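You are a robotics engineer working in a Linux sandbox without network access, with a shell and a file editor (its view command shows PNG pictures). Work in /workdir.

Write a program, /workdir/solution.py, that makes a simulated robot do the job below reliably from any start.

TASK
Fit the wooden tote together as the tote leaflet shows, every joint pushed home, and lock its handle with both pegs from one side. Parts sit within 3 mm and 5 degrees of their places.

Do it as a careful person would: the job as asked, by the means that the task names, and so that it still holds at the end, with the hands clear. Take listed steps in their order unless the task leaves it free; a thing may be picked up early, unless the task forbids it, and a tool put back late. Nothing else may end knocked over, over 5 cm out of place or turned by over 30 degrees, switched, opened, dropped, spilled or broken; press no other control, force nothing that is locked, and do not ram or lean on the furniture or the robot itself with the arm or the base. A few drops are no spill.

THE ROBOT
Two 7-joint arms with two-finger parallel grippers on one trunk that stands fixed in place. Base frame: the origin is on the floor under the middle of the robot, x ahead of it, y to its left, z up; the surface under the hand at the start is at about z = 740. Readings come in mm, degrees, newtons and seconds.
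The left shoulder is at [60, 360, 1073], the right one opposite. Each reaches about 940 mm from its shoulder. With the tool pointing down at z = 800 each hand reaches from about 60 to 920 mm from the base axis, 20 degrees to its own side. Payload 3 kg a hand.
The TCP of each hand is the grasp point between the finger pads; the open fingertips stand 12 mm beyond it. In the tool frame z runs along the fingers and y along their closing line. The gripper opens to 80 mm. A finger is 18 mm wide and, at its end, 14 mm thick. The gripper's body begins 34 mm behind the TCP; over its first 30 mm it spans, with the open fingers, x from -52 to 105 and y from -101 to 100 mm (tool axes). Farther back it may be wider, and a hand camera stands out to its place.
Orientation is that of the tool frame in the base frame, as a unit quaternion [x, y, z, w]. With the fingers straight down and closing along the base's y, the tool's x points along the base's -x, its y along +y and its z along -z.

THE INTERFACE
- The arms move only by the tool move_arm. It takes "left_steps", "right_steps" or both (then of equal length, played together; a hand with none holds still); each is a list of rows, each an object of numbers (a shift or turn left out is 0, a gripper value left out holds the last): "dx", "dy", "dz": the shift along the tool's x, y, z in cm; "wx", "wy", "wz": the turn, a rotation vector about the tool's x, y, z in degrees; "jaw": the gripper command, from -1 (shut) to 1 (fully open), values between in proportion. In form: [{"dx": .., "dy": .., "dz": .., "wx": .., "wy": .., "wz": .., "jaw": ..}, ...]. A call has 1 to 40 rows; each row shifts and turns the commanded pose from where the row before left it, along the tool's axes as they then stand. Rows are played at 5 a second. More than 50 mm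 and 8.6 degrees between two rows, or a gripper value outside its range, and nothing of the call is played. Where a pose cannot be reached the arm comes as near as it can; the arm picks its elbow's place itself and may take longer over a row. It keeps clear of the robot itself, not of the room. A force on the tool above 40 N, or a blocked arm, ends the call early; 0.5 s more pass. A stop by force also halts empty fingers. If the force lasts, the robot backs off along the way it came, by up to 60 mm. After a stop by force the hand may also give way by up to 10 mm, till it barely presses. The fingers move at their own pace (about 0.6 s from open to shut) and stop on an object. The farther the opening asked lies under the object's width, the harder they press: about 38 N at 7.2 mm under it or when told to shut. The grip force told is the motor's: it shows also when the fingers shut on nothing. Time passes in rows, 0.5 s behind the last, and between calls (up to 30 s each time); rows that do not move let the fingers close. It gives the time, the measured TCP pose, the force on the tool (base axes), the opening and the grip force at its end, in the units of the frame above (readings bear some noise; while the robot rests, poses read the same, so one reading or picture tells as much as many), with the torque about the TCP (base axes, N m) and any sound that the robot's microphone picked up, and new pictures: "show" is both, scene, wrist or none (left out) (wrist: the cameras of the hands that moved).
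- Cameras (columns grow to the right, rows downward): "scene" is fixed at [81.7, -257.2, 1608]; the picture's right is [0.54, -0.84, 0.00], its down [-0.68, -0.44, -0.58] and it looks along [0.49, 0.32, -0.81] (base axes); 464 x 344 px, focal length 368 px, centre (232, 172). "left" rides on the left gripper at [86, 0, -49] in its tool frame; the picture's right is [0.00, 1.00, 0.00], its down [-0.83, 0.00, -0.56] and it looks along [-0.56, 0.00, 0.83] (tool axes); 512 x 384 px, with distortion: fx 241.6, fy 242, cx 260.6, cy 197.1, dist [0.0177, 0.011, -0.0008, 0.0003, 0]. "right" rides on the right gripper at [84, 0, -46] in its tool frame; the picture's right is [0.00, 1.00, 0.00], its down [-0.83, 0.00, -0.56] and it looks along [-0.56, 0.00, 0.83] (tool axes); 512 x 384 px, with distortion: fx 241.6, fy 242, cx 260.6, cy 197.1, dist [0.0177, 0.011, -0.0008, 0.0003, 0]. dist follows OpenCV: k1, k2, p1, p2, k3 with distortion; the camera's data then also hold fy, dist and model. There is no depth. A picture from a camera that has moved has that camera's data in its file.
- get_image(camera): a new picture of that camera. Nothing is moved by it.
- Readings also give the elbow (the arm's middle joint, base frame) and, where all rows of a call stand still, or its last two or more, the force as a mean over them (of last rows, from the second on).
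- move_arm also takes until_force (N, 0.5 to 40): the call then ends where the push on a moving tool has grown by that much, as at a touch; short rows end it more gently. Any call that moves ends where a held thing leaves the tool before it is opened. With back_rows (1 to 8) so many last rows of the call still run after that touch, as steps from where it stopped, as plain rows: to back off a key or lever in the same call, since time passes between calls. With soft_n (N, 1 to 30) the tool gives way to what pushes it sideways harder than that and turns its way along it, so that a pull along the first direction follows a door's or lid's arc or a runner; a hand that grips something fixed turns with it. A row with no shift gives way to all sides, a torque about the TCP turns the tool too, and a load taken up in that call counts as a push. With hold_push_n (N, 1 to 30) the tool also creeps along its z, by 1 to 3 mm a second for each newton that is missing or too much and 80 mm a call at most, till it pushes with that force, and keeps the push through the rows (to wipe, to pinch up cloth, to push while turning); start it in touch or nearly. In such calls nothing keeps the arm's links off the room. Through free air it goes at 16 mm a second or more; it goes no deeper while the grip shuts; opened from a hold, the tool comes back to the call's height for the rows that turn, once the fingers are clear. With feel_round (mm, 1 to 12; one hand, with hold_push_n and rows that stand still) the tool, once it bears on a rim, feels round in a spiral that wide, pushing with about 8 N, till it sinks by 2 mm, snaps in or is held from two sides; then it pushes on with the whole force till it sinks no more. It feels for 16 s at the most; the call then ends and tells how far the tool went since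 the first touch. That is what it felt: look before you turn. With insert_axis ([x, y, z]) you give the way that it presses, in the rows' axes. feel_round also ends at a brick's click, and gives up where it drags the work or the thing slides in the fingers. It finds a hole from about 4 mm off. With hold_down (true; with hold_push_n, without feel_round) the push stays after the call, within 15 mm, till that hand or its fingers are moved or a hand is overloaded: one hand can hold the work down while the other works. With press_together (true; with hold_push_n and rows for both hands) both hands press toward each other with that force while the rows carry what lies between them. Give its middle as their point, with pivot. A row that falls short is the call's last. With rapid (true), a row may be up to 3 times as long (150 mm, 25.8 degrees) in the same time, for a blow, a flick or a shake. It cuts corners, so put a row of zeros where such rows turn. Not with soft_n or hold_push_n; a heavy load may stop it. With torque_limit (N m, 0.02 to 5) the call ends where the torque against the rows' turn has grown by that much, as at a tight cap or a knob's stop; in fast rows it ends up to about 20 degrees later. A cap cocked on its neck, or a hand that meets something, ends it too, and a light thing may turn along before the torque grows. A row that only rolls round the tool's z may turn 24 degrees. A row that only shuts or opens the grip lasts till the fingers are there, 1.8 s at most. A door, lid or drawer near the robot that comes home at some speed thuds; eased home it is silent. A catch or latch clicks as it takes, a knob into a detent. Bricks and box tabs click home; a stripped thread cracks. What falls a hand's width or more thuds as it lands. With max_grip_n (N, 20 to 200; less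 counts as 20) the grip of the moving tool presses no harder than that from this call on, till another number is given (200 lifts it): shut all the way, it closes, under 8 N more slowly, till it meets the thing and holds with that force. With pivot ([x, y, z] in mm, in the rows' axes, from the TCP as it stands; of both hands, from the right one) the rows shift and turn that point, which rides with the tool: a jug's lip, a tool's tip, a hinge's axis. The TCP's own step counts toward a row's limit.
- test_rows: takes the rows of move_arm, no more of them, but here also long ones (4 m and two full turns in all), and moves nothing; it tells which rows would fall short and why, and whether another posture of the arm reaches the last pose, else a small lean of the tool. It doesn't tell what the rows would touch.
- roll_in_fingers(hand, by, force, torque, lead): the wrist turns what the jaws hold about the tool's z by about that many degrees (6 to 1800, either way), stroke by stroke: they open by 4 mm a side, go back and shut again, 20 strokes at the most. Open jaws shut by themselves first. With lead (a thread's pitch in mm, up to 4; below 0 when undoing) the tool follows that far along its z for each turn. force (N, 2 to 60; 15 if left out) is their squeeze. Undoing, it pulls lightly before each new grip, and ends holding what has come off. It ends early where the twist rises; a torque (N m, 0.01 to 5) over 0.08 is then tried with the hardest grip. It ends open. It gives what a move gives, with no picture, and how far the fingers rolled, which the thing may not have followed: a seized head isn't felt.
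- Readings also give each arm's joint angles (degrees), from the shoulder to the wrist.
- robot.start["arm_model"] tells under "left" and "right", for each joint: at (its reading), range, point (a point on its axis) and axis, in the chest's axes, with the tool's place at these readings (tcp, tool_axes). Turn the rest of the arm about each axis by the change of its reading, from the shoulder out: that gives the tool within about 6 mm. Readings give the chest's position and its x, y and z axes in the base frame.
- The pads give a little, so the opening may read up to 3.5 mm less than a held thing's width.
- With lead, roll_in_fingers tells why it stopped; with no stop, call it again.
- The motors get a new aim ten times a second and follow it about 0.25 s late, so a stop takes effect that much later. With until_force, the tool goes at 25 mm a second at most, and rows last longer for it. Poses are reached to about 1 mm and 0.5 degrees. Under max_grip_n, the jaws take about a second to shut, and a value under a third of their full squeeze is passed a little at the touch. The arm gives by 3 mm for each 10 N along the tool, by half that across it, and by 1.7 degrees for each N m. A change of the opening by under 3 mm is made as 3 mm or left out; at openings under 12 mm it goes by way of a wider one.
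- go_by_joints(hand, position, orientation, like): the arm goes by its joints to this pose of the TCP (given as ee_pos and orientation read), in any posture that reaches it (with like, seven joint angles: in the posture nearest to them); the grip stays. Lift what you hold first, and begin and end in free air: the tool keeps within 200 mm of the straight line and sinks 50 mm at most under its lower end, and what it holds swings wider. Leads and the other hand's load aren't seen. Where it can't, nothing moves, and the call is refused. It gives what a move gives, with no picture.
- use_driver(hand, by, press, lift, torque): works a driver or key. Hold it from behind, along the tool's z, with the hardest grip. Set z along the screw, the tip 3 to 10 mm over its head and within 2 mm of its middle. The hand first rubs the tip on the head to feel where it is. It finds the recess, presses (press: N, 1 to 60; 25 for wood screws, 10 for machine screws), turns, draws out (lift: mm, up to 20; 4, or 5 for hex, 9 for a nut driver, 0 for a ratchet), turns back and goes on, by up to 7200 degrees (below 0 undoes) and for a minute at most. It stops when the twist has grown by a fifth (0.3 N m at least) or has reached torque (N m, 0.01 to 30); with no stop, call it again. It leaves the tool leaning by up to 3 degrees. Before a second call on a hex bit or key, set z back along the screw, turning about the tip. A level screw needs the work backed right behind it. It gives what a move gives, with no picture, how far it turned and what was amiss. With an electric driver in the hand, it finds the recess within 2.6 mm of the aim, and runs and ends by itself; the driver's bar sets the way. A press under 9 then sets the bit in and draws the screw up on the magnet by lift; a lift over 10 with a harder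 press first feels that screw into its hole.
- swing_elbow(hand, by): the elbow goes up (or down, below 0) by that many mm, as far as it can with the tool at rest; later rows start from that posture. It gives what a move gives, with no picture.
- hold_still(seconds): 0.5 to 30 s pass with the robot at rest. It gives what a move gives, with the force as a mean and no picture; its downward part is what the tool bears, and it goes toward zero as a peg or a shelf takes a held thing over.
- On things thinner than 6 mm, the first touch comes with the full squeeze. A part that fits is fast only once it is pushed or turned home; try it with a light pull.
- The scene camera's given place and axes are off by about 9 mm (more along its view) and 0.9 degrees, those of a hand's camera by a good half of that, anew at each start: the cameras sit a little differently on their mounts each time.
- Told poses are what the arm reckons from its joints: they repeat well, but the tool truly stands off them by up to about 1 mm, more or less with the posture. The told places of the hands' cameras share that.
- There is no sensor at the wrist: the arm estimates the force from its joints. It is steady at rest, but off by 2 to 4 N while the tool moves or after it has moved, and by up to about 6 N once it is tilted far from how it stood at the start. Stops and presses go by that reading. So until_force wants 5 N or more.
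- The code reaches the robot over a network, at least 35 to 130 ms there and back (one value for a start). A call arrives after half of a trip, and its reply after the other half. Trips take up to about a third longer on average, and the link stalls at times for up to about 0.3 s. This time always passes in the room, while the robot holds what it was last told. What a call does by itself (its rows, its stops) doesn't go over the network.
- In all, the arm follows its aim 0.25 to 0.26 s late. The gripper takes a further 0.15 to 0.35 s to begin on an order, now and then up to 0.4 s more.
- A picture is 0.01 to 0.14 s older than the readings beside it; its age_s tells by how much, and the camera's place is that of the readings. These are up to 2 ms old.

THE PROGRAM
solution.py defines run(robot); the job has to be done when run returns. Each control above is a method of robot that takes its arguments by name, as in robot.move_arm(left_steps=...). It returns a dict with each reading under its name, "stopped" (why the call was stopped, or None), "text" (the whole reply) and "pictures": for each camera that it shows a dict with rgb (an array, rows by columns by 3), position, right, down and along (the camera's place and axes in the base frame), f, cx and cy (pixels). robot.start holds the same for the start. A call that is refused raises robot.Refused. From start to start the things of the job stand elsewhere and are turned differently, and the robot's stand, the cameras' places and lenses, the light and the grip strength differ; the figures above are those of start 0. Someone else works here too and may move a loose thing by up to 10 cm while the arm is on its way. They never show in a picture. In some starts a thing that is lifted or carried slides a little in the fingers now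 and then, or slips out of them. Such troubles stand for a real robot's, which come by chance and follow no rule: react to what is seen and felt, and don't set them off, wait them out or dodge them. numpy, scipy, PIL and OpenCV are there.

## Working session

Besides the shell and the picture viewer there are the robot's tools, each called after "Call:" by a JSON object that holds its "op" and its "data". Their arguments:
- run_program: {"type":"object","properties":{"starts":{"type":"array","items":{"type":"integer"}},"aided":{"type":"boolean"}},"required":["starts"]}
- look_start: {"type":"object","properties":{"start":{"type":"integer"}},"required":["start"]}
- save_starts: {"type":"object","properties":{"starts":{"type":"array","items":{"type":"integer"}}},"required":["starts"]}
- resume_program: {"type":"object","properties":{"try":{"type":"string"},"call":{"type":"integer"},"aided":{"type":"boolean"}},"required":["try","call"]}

Start 0 reads:
time_s: 0.0
left_ee_pos: [523.5, 225.1, 986.1]
left_orientation: [0.0, 1.0, 0.0, 0.0]
left_force: [0.0, 0.0, 0.0]
left_ft_torque: [0.0, 0.0, 0.0]
left_finger_gap: 79.9
left_gripper_force: 0.0
left_joint angles: [10.2, -4.5, 6.0, 137.5, 0.6, 47.0, 15.8]
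left_elbow: [114.1, 341.0, 1394.0]
right_ee_pos: [590.1, -283.5, 1058.2]
right_orientation: [0.0, 1.0, 0.0, 0.0]
right_force: [0.0, 0.0, 0.0]
right_ft_torque: [0.0, 0.0, 0.0]
right_finger_gap: 79.9
right_gripper_force: 0.1
right_joint angles: [5.5, -1.3, 2.7, 122.1, 0.1, 59.2, 8.2]
right_elbow: [135.1, -349.0, 1391.0]
chest position: [-0.1, 0.0, 1073.0]
chest axes: [[1.0, 0.0, 0.0], [0.0, 1.0, 0.0], [0.0, 0.0, 1.0]]
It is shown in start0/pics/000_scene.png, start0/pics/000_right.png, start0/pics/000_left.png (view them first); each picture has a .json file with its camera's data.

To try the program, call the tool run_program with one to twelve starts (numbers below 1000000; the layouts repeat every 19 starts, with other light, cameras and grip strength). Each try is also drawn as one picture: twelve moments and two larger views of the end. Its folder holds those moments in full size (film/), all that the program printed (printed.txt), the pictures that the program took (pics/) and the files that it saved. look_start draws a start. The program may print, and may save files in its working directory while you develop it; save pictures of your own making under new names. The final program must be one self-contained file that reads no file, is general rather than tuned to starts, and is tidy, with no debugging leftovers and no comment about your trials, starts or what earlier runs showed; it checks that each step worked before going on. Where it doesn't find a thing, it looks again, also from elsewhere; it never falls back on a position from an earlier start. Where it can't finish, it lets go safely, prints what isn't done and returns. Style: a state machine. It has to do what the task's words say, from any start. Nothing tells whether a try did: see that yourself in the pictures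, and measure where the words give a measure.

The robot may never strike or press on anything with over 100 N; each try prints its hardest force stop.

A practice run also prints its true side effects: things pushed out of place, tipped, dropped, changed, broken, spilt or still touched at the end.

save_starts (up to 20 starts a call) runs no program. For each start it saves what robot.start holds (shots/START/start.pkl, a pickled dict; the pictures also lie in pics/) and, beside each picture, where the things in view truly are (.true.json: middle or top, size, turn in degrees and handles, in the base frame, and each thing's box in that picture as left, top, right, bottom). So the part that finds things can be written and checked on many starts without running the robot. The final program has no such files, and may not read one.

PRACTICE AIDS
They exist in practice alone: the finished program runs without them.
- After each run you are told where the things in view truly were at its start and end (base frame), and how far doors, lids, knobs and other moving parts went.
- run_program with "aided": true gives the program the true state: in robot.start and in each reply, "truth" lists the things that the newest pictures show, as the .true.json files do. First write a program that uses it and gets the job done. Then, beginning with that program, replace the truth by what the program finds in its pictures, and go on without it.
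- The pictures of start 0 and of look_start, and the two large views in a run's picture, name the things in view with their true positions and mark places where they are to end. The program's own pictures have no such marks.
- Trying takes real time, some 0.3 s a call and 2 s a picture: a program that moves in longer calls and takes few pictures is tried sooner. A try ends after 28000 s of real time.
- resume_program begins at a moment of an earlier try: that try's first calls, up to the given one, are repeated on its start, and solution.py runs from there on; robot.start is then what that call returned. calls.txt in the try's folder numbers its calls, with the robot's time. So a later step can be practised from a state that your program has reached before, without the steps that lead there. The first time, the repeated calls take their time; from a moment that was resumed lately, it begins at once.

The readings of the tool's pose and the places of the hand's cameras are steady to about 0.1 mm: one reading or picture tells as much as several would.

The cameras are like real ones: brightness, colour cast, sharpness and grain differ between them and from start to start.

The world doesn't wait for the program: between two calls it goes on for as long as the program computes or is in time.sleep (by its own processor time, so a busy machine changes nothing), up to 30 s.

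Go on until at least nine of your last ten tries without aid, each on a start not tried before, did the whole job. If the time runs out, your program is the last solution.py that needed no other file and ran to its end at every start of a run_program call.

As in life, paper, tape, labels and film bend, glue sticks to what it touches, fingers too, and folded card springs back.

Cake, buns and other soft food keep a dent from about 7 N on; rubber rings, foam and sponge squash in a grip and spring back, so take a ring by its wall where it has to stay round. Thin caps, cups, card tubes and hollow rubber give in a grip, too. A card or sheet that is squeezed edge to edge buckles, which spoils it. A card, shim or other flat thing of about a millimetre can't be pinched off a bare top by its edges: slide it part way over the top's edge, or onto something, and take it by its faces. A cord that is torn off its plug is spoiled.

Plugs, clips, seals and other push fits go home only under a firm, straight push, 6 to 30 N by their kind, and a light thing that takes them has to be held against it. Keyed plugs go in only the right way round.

```bash
cd /workdir; ls -laR . | head -60; cat start0/pics/*.json; nproc; free -g
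```

```text
.:
total 16
drwxr-xr-x  4 agent agent 4096 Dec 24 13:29 .
drwxr-xr-x 22 root  root  4096 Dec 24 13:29 ..
drwxr-xr-x  2 agent agent 4096 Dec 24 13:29 pics
drwxr-xr-x  3 agent agent 4096 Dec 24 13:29 start0

./pics:
total 8
drwxr-xr-x 2 agent agent 4096 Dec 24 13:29 .
drwxr-xr-x 4 agent agent 4096 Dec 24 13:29 ..

./start0:
total 12
drwxr-xr-x 3 agent agent 4096 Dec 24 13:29 .
drwxr-xr-x 4 agent agent 4096 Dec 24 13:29 ..
drwxr-xr-x 2 agent agent 4096 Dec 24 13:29 pics

./start0/pics:
total 804
drwxr-xr-x 2 agent agent   4096 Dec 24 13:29 .
drwxr-xr-x 3 agent agent   4096 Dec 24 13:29 ..
-rw-r--r-- 1 agent agent    269 Jan  1  1970 000_left.json
-rw-r--r-- 1 agent agent 302050 Jan  1  1970 000_left.png
-rw-r--r-- 1 agent agent    271 Jan  1  1970 000_right.json
-rw-r--r-- 1 agent agent 242940 Jan  1  1970 000_right.png
-rw-r--r-- 1 agent agent    196 Jan  1  1970 000_scene.json
-rw-r--r-- 1 agent agent 251570 Jan  1  1970 000_scene.png
{"position": [437.9, 226.1, 1035.4], "right": [0.0006, 1.0, 0.0008], "down": [0.8265, -0.001, 0.5629], "along": [0.5629, 0.0003, -0.8265], "f": 241.6, "cx": 260.6, "cy": 197.1, "fy": 242.0, "dist": [0.0177, 0.011, -0.0008, 0.0003, 0], "model": "radial", "age_s": 0.079}{"position": [505.7, -283.6, 1104.7], "right": [0.001, 1.0, 0.0005], "down": [0.8266, -0.0011, 0.5627], "along": [0.5627, -0.0001, -0.8266], "f": 241.6, "cx": 260.6, "cy": 197.1, "fy": 242.0, "dist": [0.0177, 0.011, -0.0008, 0.0003, 0], "model": "radial", "age_s": 0.088}{"position": [81.7, -257.2, 1608.0], "right": [0.5418, -0.8405, 0.0], "down": [-0.6831, -0.4403, -0.5827], "along": [0.4898, 0.3157, -0.8127], "f": 367.5, "cx": 232.0, "cy": 172.0, "age_s": 0.095}2
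               total        used        free      shared  buff/cache   available
Mem:               3           0           3           0           0           3
Swap:              0           0           0
```

View /workdir/start0/pics/000_scene.png

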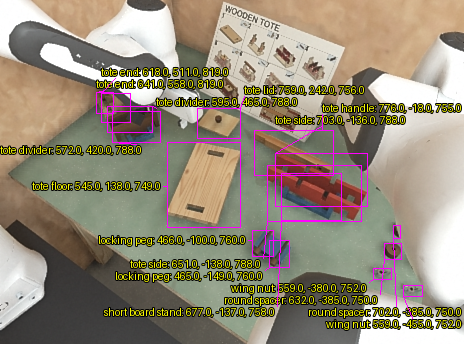

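View /workdir/start0/pics/000_right.png

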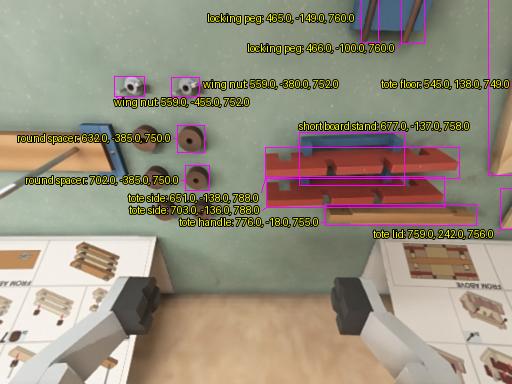

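View /workdir/start0/pics/000_left.png

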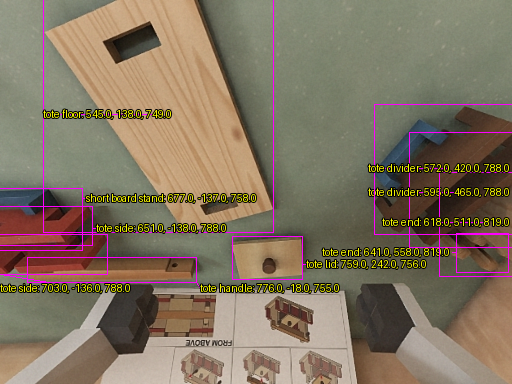

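Call:
{"op": "save_starts", "data": {"starts": [0,1,2,3,4,5,6,7,8,9,10,11,12,13,14,15,16,17,18]}}

```text
shots/0: start.pkl, pics/000_scene.true.json, pics/000_right.true.json, pics/000_left.true.json
shots/1: start.pkl, pics/000_scene.true.json, pics/000_right.true.json, pics/000_left.true.json
shots/2: start.pkl, pics/000_scene.true.json, pics/000_right.true.json, pics/000_left.true.json
shots/3: start.pkl, pics/000_scene.true.json, pics/000_right.true.json, pics/000_left.true.json
shots/4: start.pkl, pics/000_scene.true.json, pics/000_right.true.json, pics/000_left.true.json
shots/5: start.pkl, pics/000_scene.true.json, pics/000_right.true.json, pics/000_left.true.json
shots/6: start.pkl, pics/000_scene.true.json, pics/000_right.true.json, pics/000_left.true.json
shots/7: start.pkl, pics/000_scene.true.json, pics/000_right.true.json, pics/000_left.true.json
shots/8: start.pkl, pics/000_scene.true.json, pics/000_right.true.json, pics/000_left.true.json
shots/9: start.pkl, pics/000_scene.true.json, pics/000_right.true.json, pics/000_left.true.json
shots/10: start.pkl, pics/000_scene.true.json, pics/000_right.true.json, pics/000_left.true.json
shots/11: start.pkl, pics/000_scene.true.json, pics/000_right.true.json, pics/000_left.true.json
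shots/12: start.pkl, pics/000_scene.true.json, pics/000_right.true.json, pics/000_left.true.json
shots/13: start.pkl, pics/000_scene.true.json, pics/000_right.true.json, pics/000_left.true.json
shots/14: start.pkl, pics/000_scene.true.json, pics/000_right.true.json, pics/000_left.true.json
shots/15: start.pkl, pics/000_scene.true.json, pics/000_right.true.json, pics/000_left.true.json
shots/16: start.pkl, pics/000_scene.true.json, pics/000_right.true.json, pics/000_left.true.json
shots/17: start.pkl, pics/000_scene.true.json, pics/000_right.true.json, pics/000_left.true.json
shots/18: start.pkl, pics/000_scene.true.json, pics/000_right.true.json, pics/000_left.true.json
```

Call:
{"op": "look_start", "data": {"start": 1}}

```text
time_s: 0.0
left_ee_pos: [491.3, 292.7, 1088.6]
left_orientation: [-0.001, 1.0, 0.0, 0.0]
left_force: [0.0, 0.0, 0.0]
left_ft_torque: [0.0, 0.0, 0.0]
left_finger_gap: 79.9
left_gripper_force: 0.0
left_joint angles: [6.0, -20.0, 2.7, 137.3, 1.0, 62.7, 8.1]
left_elbow: [29.0, 358.9, 1398.1]
right_ee_pos: [526.1, -196.7, 1059.1]
right_orientation: [-0.001, 1.0, 0.0, 0.0]
right_force: [0.0, 0.0, 0.0]
right_ft_torque: [0.0, 0.0, 0.0]
right_finger_gap: 79.9
right_gripper_force: 0.1
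right_joint angles: [13.8, -8.4, 5.4, 130.0, 0.9, 58.4, 18.5]
right_elbow: [91.9, -343.9, 1398.1]
chest position: [-0.1, 0.1, 1073.0]
chest axes: [[1.0, 0.0004, 0.0], [-0.0004, 1.0, 0.0], [0.0, 0.0, 1.0]]
pictures: runs/002_start1/pics/000_scene.png, runs/002_start1/pics/000_right.png, runs/002_start1/pics/000_left.png
```

```bash
cd /workdir; ls -R shots/0 runs; python3 -c "
import json
for c in ['scene','left','right']:
    d=json.load(open(f'shots/0/pics/000_{c}.true.json'))
    print(c, type(d))
    if isinstance(d,dict):
        for k,v in d.items():
            if isinstance(v,list):
                for x in v: print('  ',k,x)
            else: print(k,v)
    else:
        for x in d: print(x)
"
python3 -c "
import pickle
d=pickle.load(open('shots/0/start.pkl','rb'))
for k,v in d.items():
    if k!='pictures': print(k,v)
print({k:list(v.keys()) for k,v in d['pictures'].items()})
"; python3 -V; pip list 2>/dev/null
```

```text
runs:
002_start1

runs/002_start1:
pics

runs/002_start1/pics:
000_left.json
000_left.png
000_right.json
000_right.png
000_scene.json
000_scene.png

shots/0:
pics
start.pkl

shots/0/pics:
000_left.json
000_left.png
000_left.true.json
000_right.json
000_right.png
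000_right.true.json
000_scene.json
000_scene.png
000_scene.true.json
scene <class 'dict'>
time_s 0.0
   things {'name': 'tote floor', 'centre': [545.0, 138.0, 749.0], 'size': [260.0, 140.0, 18.0], 'yaw': -162.0, 'tilt': 0, 'foot_top_z': [740.0, 758.0], 'box': [167, 142, 240, 227]}
   things {'name': 'tote end', 'centre': [641.0, 558.0, 819.0], 'size': [140.0, 18.0, 152.0], 'yaw': -26.0, 'tilt': 0, 'foot_top_z': [743.0, 895.0], 'box': [96, 92, 113, 113]}
   things {'name': 'tote side', 'centre': [651.0, -138.0, 788.0], 'size': [260.0, 12.0, 56.0], 'yaw': -87.0, 'tilt': 0, 'foot_top_z': [760.0, 816.0], 'box': [267, 165, 361, 221]}
   things {'name': 'tote divider', 'centre': [595.0, 465.0, 788.0], 'size': [140.0, 12.0, 56.0], 'yaw': -26.0, 'tilt': 0, 'foot_top_z': [760.0, 816.0], 'box': [107, 106, 152, 132]}
   things {'name': 'locking peg', 'centre': [466.0, -100.0, 760.0], 'size': [18.0, 18.0, 80.0], 'yaw': 88.0, 'tilt': 90, 'foot_top_z': [750.0, 770.0], 'box': [252, 230, 273, 256]}
   things {'name': 'tote end', 'centre': [618.0, 511.0, 819.0], 'size': [140.0, 18.0, 152.0], 'yaw': -26.0, 'tilt': 0, 'foot_top_z': [743.0, 895.0], 'box': [101, 93, 130, 122]}
   things {'name': 'tote side', 'centre': [703.0, -136.0, 788.0], 'size': [260.0, 12.0, 56.0], 'yaw': -87.0, 'tilt': 0, 'foot_top_z': [760.0, 816.0], 'box': [275, 153, 367, 206]}
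   things {'name': 'tote divider', 'centre': [572.0, 420.0, 788.0], 'size': [140.0, 12.0, 56.0], 'yaw': -26.0, 'tilt': 0, 'foot_top_z': [760.0, 816.0], 'box': [112, 111, 160, 142]}
   things {'name': 'locking peg', 'centre': [465.0, -149.0, 760.0], 'size': [18.0, 18.0, 80.0], 'yaw': 88.0, 'tilt': 90, 'foot_top_z': [750.0, 770.0], 'box': [269, 240, 289, 267]}
   things {'name': 'tote lid', 'centre': [759.0, 242.0, 756.0], 'size': [88.0, 112.0, 33.0], 'yaw': 6.0, 'tilt': 0, 'foot_top_z': [740.0, 773.0], 'box': [197, 108, 240, 138]}
   things {'name': 'tote handle', 'centre': [776.0, -18.0, 755.0], 'size': [260.0, 26.0, 30.0], 'yaw': 90.0, 'tilt': 0, 'foot_top_z': [740.0, 770.0], 'box': [254, 130, 333, 175]}
   things {'name': 'wing nut', 'centre': [559.0, -380.0, 752.0], 'size': [40.0, 24.0, 24.0], 'yaw': 110.0, 'tilt': 0, 'foot_top_z': [740.0, 764.0], 'box': [373, 268, 391, 279]}
   things {'name': 'round spacer', 'centre': [632.0, -385.0, 750.0], 'size': [36.0, 36.0, 20.0], 'yaw': 90.0, 'tilt': 0, 'foot_top_z': [740.0, 760.0], 'box': [384, 243, 401, 259]}
   things {'name': 'round spacer', 'centre': [702.0, -385.0, 750.0], 'size': [36.0, 36.0, 20.0], 'yaw': 90.0, 'tilt': 0, 'foot_top_z': [740.0, 760.0], 'box': [393, 225, 400, 238]}
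   things {'name': 'short board stand', 'centre': [677.0, -137.0, 758.0], 'size': [100.0, 144.0, 36.0], 'yaw': 3.0, 'tilt': 0, 'foot_top_z': [740.0, 776.0], 'box': [281, 173, 341, 220]}
   things {'name': 'wing nut', 'centre': [559.0, -455.0, 752.0], 'size': [40.0, 24.0, 24.0], 'yaw': 110.0, 'tilt': 0, 'foot_top_z': [740.0, 764.0], 'box': [403, 285, 422, 296]}
left <class 'dict'>
time_s 0.0
   things {'name': 'tote floor', 'centre': [545.0, 138.0, 749.0], 'size': [260.0, 140.0, 18.0], 'yaw': -162.0, 'tilt': 0, 'foot_top_z': [740.0, 758.0], 'box': [43, -7, 273, 232]}
   things {'name': 'tote end', 'centre': [641.0, 558.0, 819.0], 'size': [140.0, 18.0, 152.0], 'yaw': -26.0, 'tilt': 0, 'foot_top_z': [743.0, 895.0], 'box': [456, 233, 508, 272]}
   things {'name': 'tote side', 'centre': [651.0, -138.0, 788.0], 'size': [260.0, 12.0, 56.0], 'yaw': -87.0, 'tilt': 0, 'foot_top_z': [760.0, 816.0], 'box': [-7, 206, 92, 245]}
   things {'name': 'tote divider', 'centre': [595.0, 465.0, 788.0], 'size': [140.0, 12.0, 56.0], 'yaw': -26.0, 'tilt': 0, 'foot_top_z': [760.0, 816.0], 'box': [409, 132, 530, 247]}
   things {'name': 'locking peg', 'centre': [466.0, -100.0, 760.0], 'size': [18.0, 18.0, 80.0], 'yaw': 88.0, 'tilt': 90, 'foot_top_z': [750.0, 770.0]}
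   things {'name': 'tote end', 'centre': [618.0, 511.0, 819.0], 'size': [140.0, 18.0, 152.0], 'yaw': -26.0, 'tilt': 0, 'foot_top_z': [743.0, 895.0], 'box': [439, 172, 530, 276]}
   things {'name': 'tote side', 'centre': [703.0, -136.0, 788.0], 'size': [260.0, 12.0, 56.0], 'yaw': -87.0, 'tilt': 0, 'foot_top_z': [760.0, 816.0], 'box': [-8, 234, 107, 274]}
   things {'name': 'tote divider', 'centre': [572.0, 420.0, 788.0], 'size': [140.0, 12.0, 56.0], 'yaw': -26.0, 'tilt': 0, 'foot_top_z': [760.0, 816.0], 'box': [374, 104, 520, 234]}
   things {'name': 'locking peg', 'centre': [465.0, -149.0, 760.0], 'size': [18.0, 18.0, 80.0], 'yaw': 88.0, 'tilt': 90, 'foot_top_z': [750.0, 770.0]}
   things {'name': 'tote lid', 'centre': [759.0, 242.0, 756.0], 'size': [88.0, 112.0, 33.0], 'yaw': 6.0, 'tilt': 0, 'foot_top_z': [740.0, 773.0], 'box': [232, 236, 302, 279]}
   things {'name': 'tote handle', 'centre': [776.0, -18.0, 755.0], 'size': [260.0, 26.0, 30.0], 'yaw': 90.0, 'tilt': 0, 'foot_top_z': [740.0, 770.0], 'box': [27, 257, 196, 282]}
   things {'name': 'wing nut', 'centre': [559.0, -380.0, 752.0], 'size': [40.0, 24.0, 24.0], 'yaw': 110.0, 'tilt': 0, 'foot_top_z': [740.0, 764.0]}
   things {'name': 'round spacer', 'centre': [632.0, -385.0, 750.0], 'size': [36.0, 36.0, 20.0], 'yaw': 90.0, 'tilt': 0, 'foot_top_z': [740.0, 760.0]}
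   things {'name': 'round spacer', 'centre': [702.0, -385.0, 750.0], 'size': [36.0, 36.0, 20.0], 'yaw': 90.0, 'tilt': 0, 'foot_top_z': [740.0, 760.0]}
   things {'name': 'short board stand', 'centre': [677.0, -137.0, 758.0], 'size': [100.0, 144.0, 36.0], 'yaw': 3.0, 'tilt': 0, 'foot_top_z': [740.0, 776.0], 'box': [-7, 188, 82, 250]}
   things {'name': 'wing nut', 'centre': [559.0, -455.0, 752.0], 'size': [40.0, 24.0, 24.0], 'yaw': 110.0, 'tilt': 0, 'foot_top_z': [740.0, 764.0]}
right <class 'dict'>
time_s 0.0
   things {'name': 'tote floor', 'centre': [545.0, 138.0, 749.0], 'size': [260.0, 140.0, 18.0], 'yaw': -162.0, 'tilt': 0, 'foot_top_z': [740.0, 758.0], 'box': [488, -11, 538, 175]}
   things {'name': 'tote end', 'centre': [641.0, 558.0, 819.0], 'size': [140.0, 18.0, 152.0], 'yaw': -26.0, 'tilt': 0, 'foot_top_z': [743.0, 895.0]}
   things {'name': 'tote side', 'centre': [651.0, -138.0, 788.0], 'size': [260.0, 12.0, 56.0], 'yaw': -87.0, 'tilt': 0, 'foot_top_z': [760.0, 816.0], 'box': [265, 147, 459, 178]}
   things {'name': 'tote divider', 'centre': [595.0, 465.0, 788.0], 'size': [140.0, 12.0, 56.0], 'yaw': -26.0, 'tilt': 0, 'foot_top_z': [760.0, 816.0]}
   things {'name': 'locking peg', 'centre': [466.0, -100.0, 760.0], 'size': [18.0, 18.0, 80.0], 'yaw': 88.0, 'tilt': 90, 'foot_top_z': [750.0, 770.0], 'box': [401, -4, 424, 43]}
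   things {'name': 'tote end', 'centre': [618.0, 511.0, 819.0], 'size': [140.0, 18.0, 152.0], 'yaw': -26.0, 'tilt': 0, 'foot_top_z': [743.0, 895.0]}
   things {'name': 'tote side', 'centre': [703.0, -136.0, 788.0], 'size': [260.0, 12.0, 56.0], 'yaw': -87.0, 'tilt': 0, 'foot_top_z': [760.0, 816.0], 'box': [266, 176, 444, 207]}
   things {'name': 'tote divider', 'centre': [572.0, 420.0, 788.0], 'size': [140.0, 12.0, 56.0], 'yaw': -26.0, 'tilt': 0, 'foot_top_z': [760.0, 816.0]}
   things {'name': 'locking peg', 'centre': [465.0, -149.0, 760.0], 'size': [18.0, 18.0, 80.0], 'yaw': 88.0, 'tilt': 90, 'foot_top_z': [750.0, 770.0], 'box': [361, -3, 378, 42]}
   things {'name': 'tote lid', 'centre': [759.0, 242.0, 756.0], 'size': [88.0, 112.0, 33.0], 'yaw': 6.0, 'tilt': 0, 'foot_top_z': [740.0, 773.0], 'box': [500, 188, 529, 229]}
   things {'name': 'tote handle', 'centre': [776.0, -18.0, 755.0], 'size': [260.0, 26.0, 30.0], 'yaw': 90.0, 'tilt': 0, 'foot_top_z': [740.0, 770.0], 'box': [325, 204, 476, 225]}
   things {'name': 'wing nut', 'centre': [559.0, -380.0, 752.0], 'size': [40.0, 24.0, 24.0], 'yaw': 110.0, 'tilt': 0, 'foot_top_z': [740.0, 764.0], 'box': [171, 77, 199, 96]}
   things {'name': 'round spacer', 'centre': [632.0, -385.0, 750.0], 'size': [36.0, 36.0, 20.0], 'yaw': 90.0, 'tilt': 0, 'foot_top_z': [740.0, 760.0], 'box': [177, 125, 204, 152]}
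   things {'name': 'round spacer', 'centre': [702.0, -385.0, 750.0], 'size': [36.0, 36.0, 20.0], 'yaw': 90.0, 'tilt': 0, 'foot_top_z': [740.0, 760.0], 'box': [185, 165, 209, 190]}
   things {'name': 'short board stand', 'centre': [677.0, -137.0, 758.0], 'size': [100.0, 144.0, 36.0], 'yaw': 3.0, 'tilt': 0, 'foot_top_z': [740.0, 776.0], 'box': [299, 132, 404, 185]}
   things {'name': 'wing nut', 'centre': [559.0, -455.0, 752.0], 'size': [40.0, 24.0, 24.0], 'yaw': 110.0, 'tilt': 0, 'foot_top_z': [740.0, 764.0], 'box': [114, 76, 144, 96]}
stopped None
text time_s: 0.0
left_ee_pos: [523.5, 225.1, 986.1]
left_orientation: [0.0, 1.0, 0.0, 0.0]
left_force: [0.0, 0.0, 0.0]
left_ft_torque: [0.0, 0.0, 0.0]
left_finger_gap: 79.9
left_gripper_force: 0.0
left_joint angles: [10.2, -4.5, 6.0, 137.5, 0.6, 47.0, 15.8]
left_elbow: [114.1, 341.0, 1394.0]
right_ee_pos: [590.1, -283.5, 1058.2]
right_orientation: [0.0, 1.0, 0.0, 0.0]
right_force: [0.0, 0.0, 0.0]
right_ft_torque: [0.0, 0.0, 0.0]
right_finger_gap: 79.9
right_gripper_force: 0.1
right_joint angles: [5.5, -1.3, 2.7, 122.1, 0.1, 59.2, 8.2]
right_elbow: [135.1, -349.0, 1391.0]
chest position: [-0.1, 0.0, 1073.0]
chest axes: [[1.0, 0.0, 0.0], [0.0, 1.0, 0.0], [0.0, 0.0, 1.0]]
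time_s 0.0
left_ee_pos [523.5, 225.1, 986.1]
left_orientation [0.0, 1.0, 0.0, 0.0]
left_force [0.0, 0.0, 0.0]
left_ft_torque [0.0, 0.0, 0.0]
left_finger_gap 79.9
left_gripper_force 0.0
left_joint angles [10.2, -4.5, 6.0, 137.5, 0.6, 47.0, 15.8]
left_elbow [114.1, 341.0, 1394.0]
right_ee_pos [590.1, -283.5, 1058.2]
right_orientation [0.0, 1.0, 0.0, 0.0]
right_force [0.0, 0.0, 0.0]
right_ft_torque [0.0, 0.0, 0.0]
right_finger_gap 79.9
right_gripper_force 0.1
right_joint angles [5.5, -1.3, 2.7, 122.1, 0.1, 59.2, 8.2]
right_elbow [135.1, -349.0, 1391.0]
chest position [-0.1, 0.0, 1073.0]
chest axes [[1.0, 0.0, 0.0], [0.0, 1.0, 0.0], [0.0, 0.0, 1.0]]
arm_model {'left': {'at': [10.23, -4.53, 5.97, 137.49, 0.62, 47.03, 15.77], 'range': [[-164.0, 164.0], [-99.0, 99.0], [-164.0, 164.0], [6.0, 174.0], [-164.0, 164.0], [-33.0, 179.0], [-209.0, 119.0]], 'point': [[60.0, 360.0, 0.0], [60.0, 360.0, 0.0], [35.4, 364.4, 315.0], [114.4, 341.5, 321.5], [438.7, 249.1, 120.1], [438.7, 249.1, 120.1], [523.4, 225.2, 13.1]], 'axis': [[0.0, 0.0, -1.0], [0.1776, 0.9841, 0.0], [0.0778, -0.014, -0.9969], [0.2787, 0.9603, 0.0082], [-0.7041, 0.1985, 0.6817], [0.2717, 0.9624, 0.0003], [0.0, -0.0003, 1.0]], 'slides': [False, False, False, False, False, False, False], 'tcp': [523.4, 225.2, -86.9], 'tool_axes': [[-1.0, 0.0, 0.0], [0.0, 1.0, 0.0003], [0.0, 0.0003, -1.0]]}, 'right': {'at': [5.52, -1.25, 2.67, 122.07, 0.07, 59.18, 8.17], 'range': [[-164.0, 164.0], [-99.0, 99.0], [-164.0, 164.0], [6.0, 174.0], [-164.0, 164.0], [-33.0, 179.0], [-209.0, 119.0]], 'point': [[60.0, -360.0, 0.0], [60.0, -360.0, 0.0], [53.1, -360.7, 315.9], [134.8, -348.9, 317.7], [503.0, -296.0, 191.9], [503.0, -296.0, 191.9], [590.1, -283.5, 84.9]], 'axis': [[0.0, 0.0, 1.0], [-0.0962, 0.9954, 0.0], [-0.0218, -0.0021, 0.9998], [-0.1425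, 0.9898, -0.001], [0.8501, 0.1219, -0.5123], [-0.1418, 0.9899, 0.0001], [0.0, 0.0001, -1.0]], 'slides': [False, False, False, False, False, False, False], 'tcp': [590.1, -283.5, -15.1], 'tool_axes': [[-1.0, 0.0004, 0.0], [0.0004, 1.0, 0.0001], [0.0, 0.0001, -1.0]]}}
{'scene': ['position', 'right', 'down', 'along', 'f', 'cx', 'cy', 'age_s', 'rgb'], 'right': ['position', 'right', 'down', 'along', 'f', 'cx', 'cy', 'fy', 'dist', 'model', 'age_s', 'rgb'], 'left': ['position', 'right', 'down', 'along', 'f', 'cx', 'cy', 'fy', 'dist', 'model', 'age_s', 'rgb']}
Python 3.13.15
```

```bash
cd /workdir; mkdir -p tmp; python3 -c "
import numpy, scipy, cv2, PIL; print(numpy.__version__, scipy.__version__, cv2.__version__, PIL.__version__)
import importlib
for m in ['matplotlib','numba','torch','sklearn','skimage','mujoco']:
    try: importlib.import_module(m); print(m,'ok')
    except Exception as e: print(m,'no')
"; which gcc g++ cc
cat > tmp/mont.py <<'E'
import pickle, cv2, numpy as np
ims=[]
for s in range(19):
    d=pickle.load(open(f'shots/{s}/start.pkl','rb'))
    im=d['pictures']['scene']['rgb'][:,:,::-1].copy()
    cv2.putText(im,str(s),(5,20),0,0.7,(0,0,255),2)
    ims.append(im)
ims.append(ims[0]*0)
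def grid(l,n):
    return np.vstack([np.hstack(l[i:i+n]) for i in range(0,len(l),n)])
cv2.imwrite('tmp/sc_a.png',grid(ims[:12],4))
cv2.imwrite('tmp/sc_b.png',grid(ims[12:20],4))
E
python3 tmp/mont.py
```

```text
2.3.5 1.16.1 4.12.0 12.3.0
matplotlib no
numba no
torch no
sklearn no
skimage no
mujoco okwhich: no gcc in (/usr/local/sbin:/usr/local/bin:/usr/sbin:/usr/bin:/sbin:/bin)
which: no g++ in (/usr/local/sbin:/usr/local/bin:/usr/sbin:/usr/bin:/sbin:/bin)
which: no cc in (/usr/local/sbin:/usr/local/bin:/usr/sbin:/usr/bin:/sbin:/bin)
```

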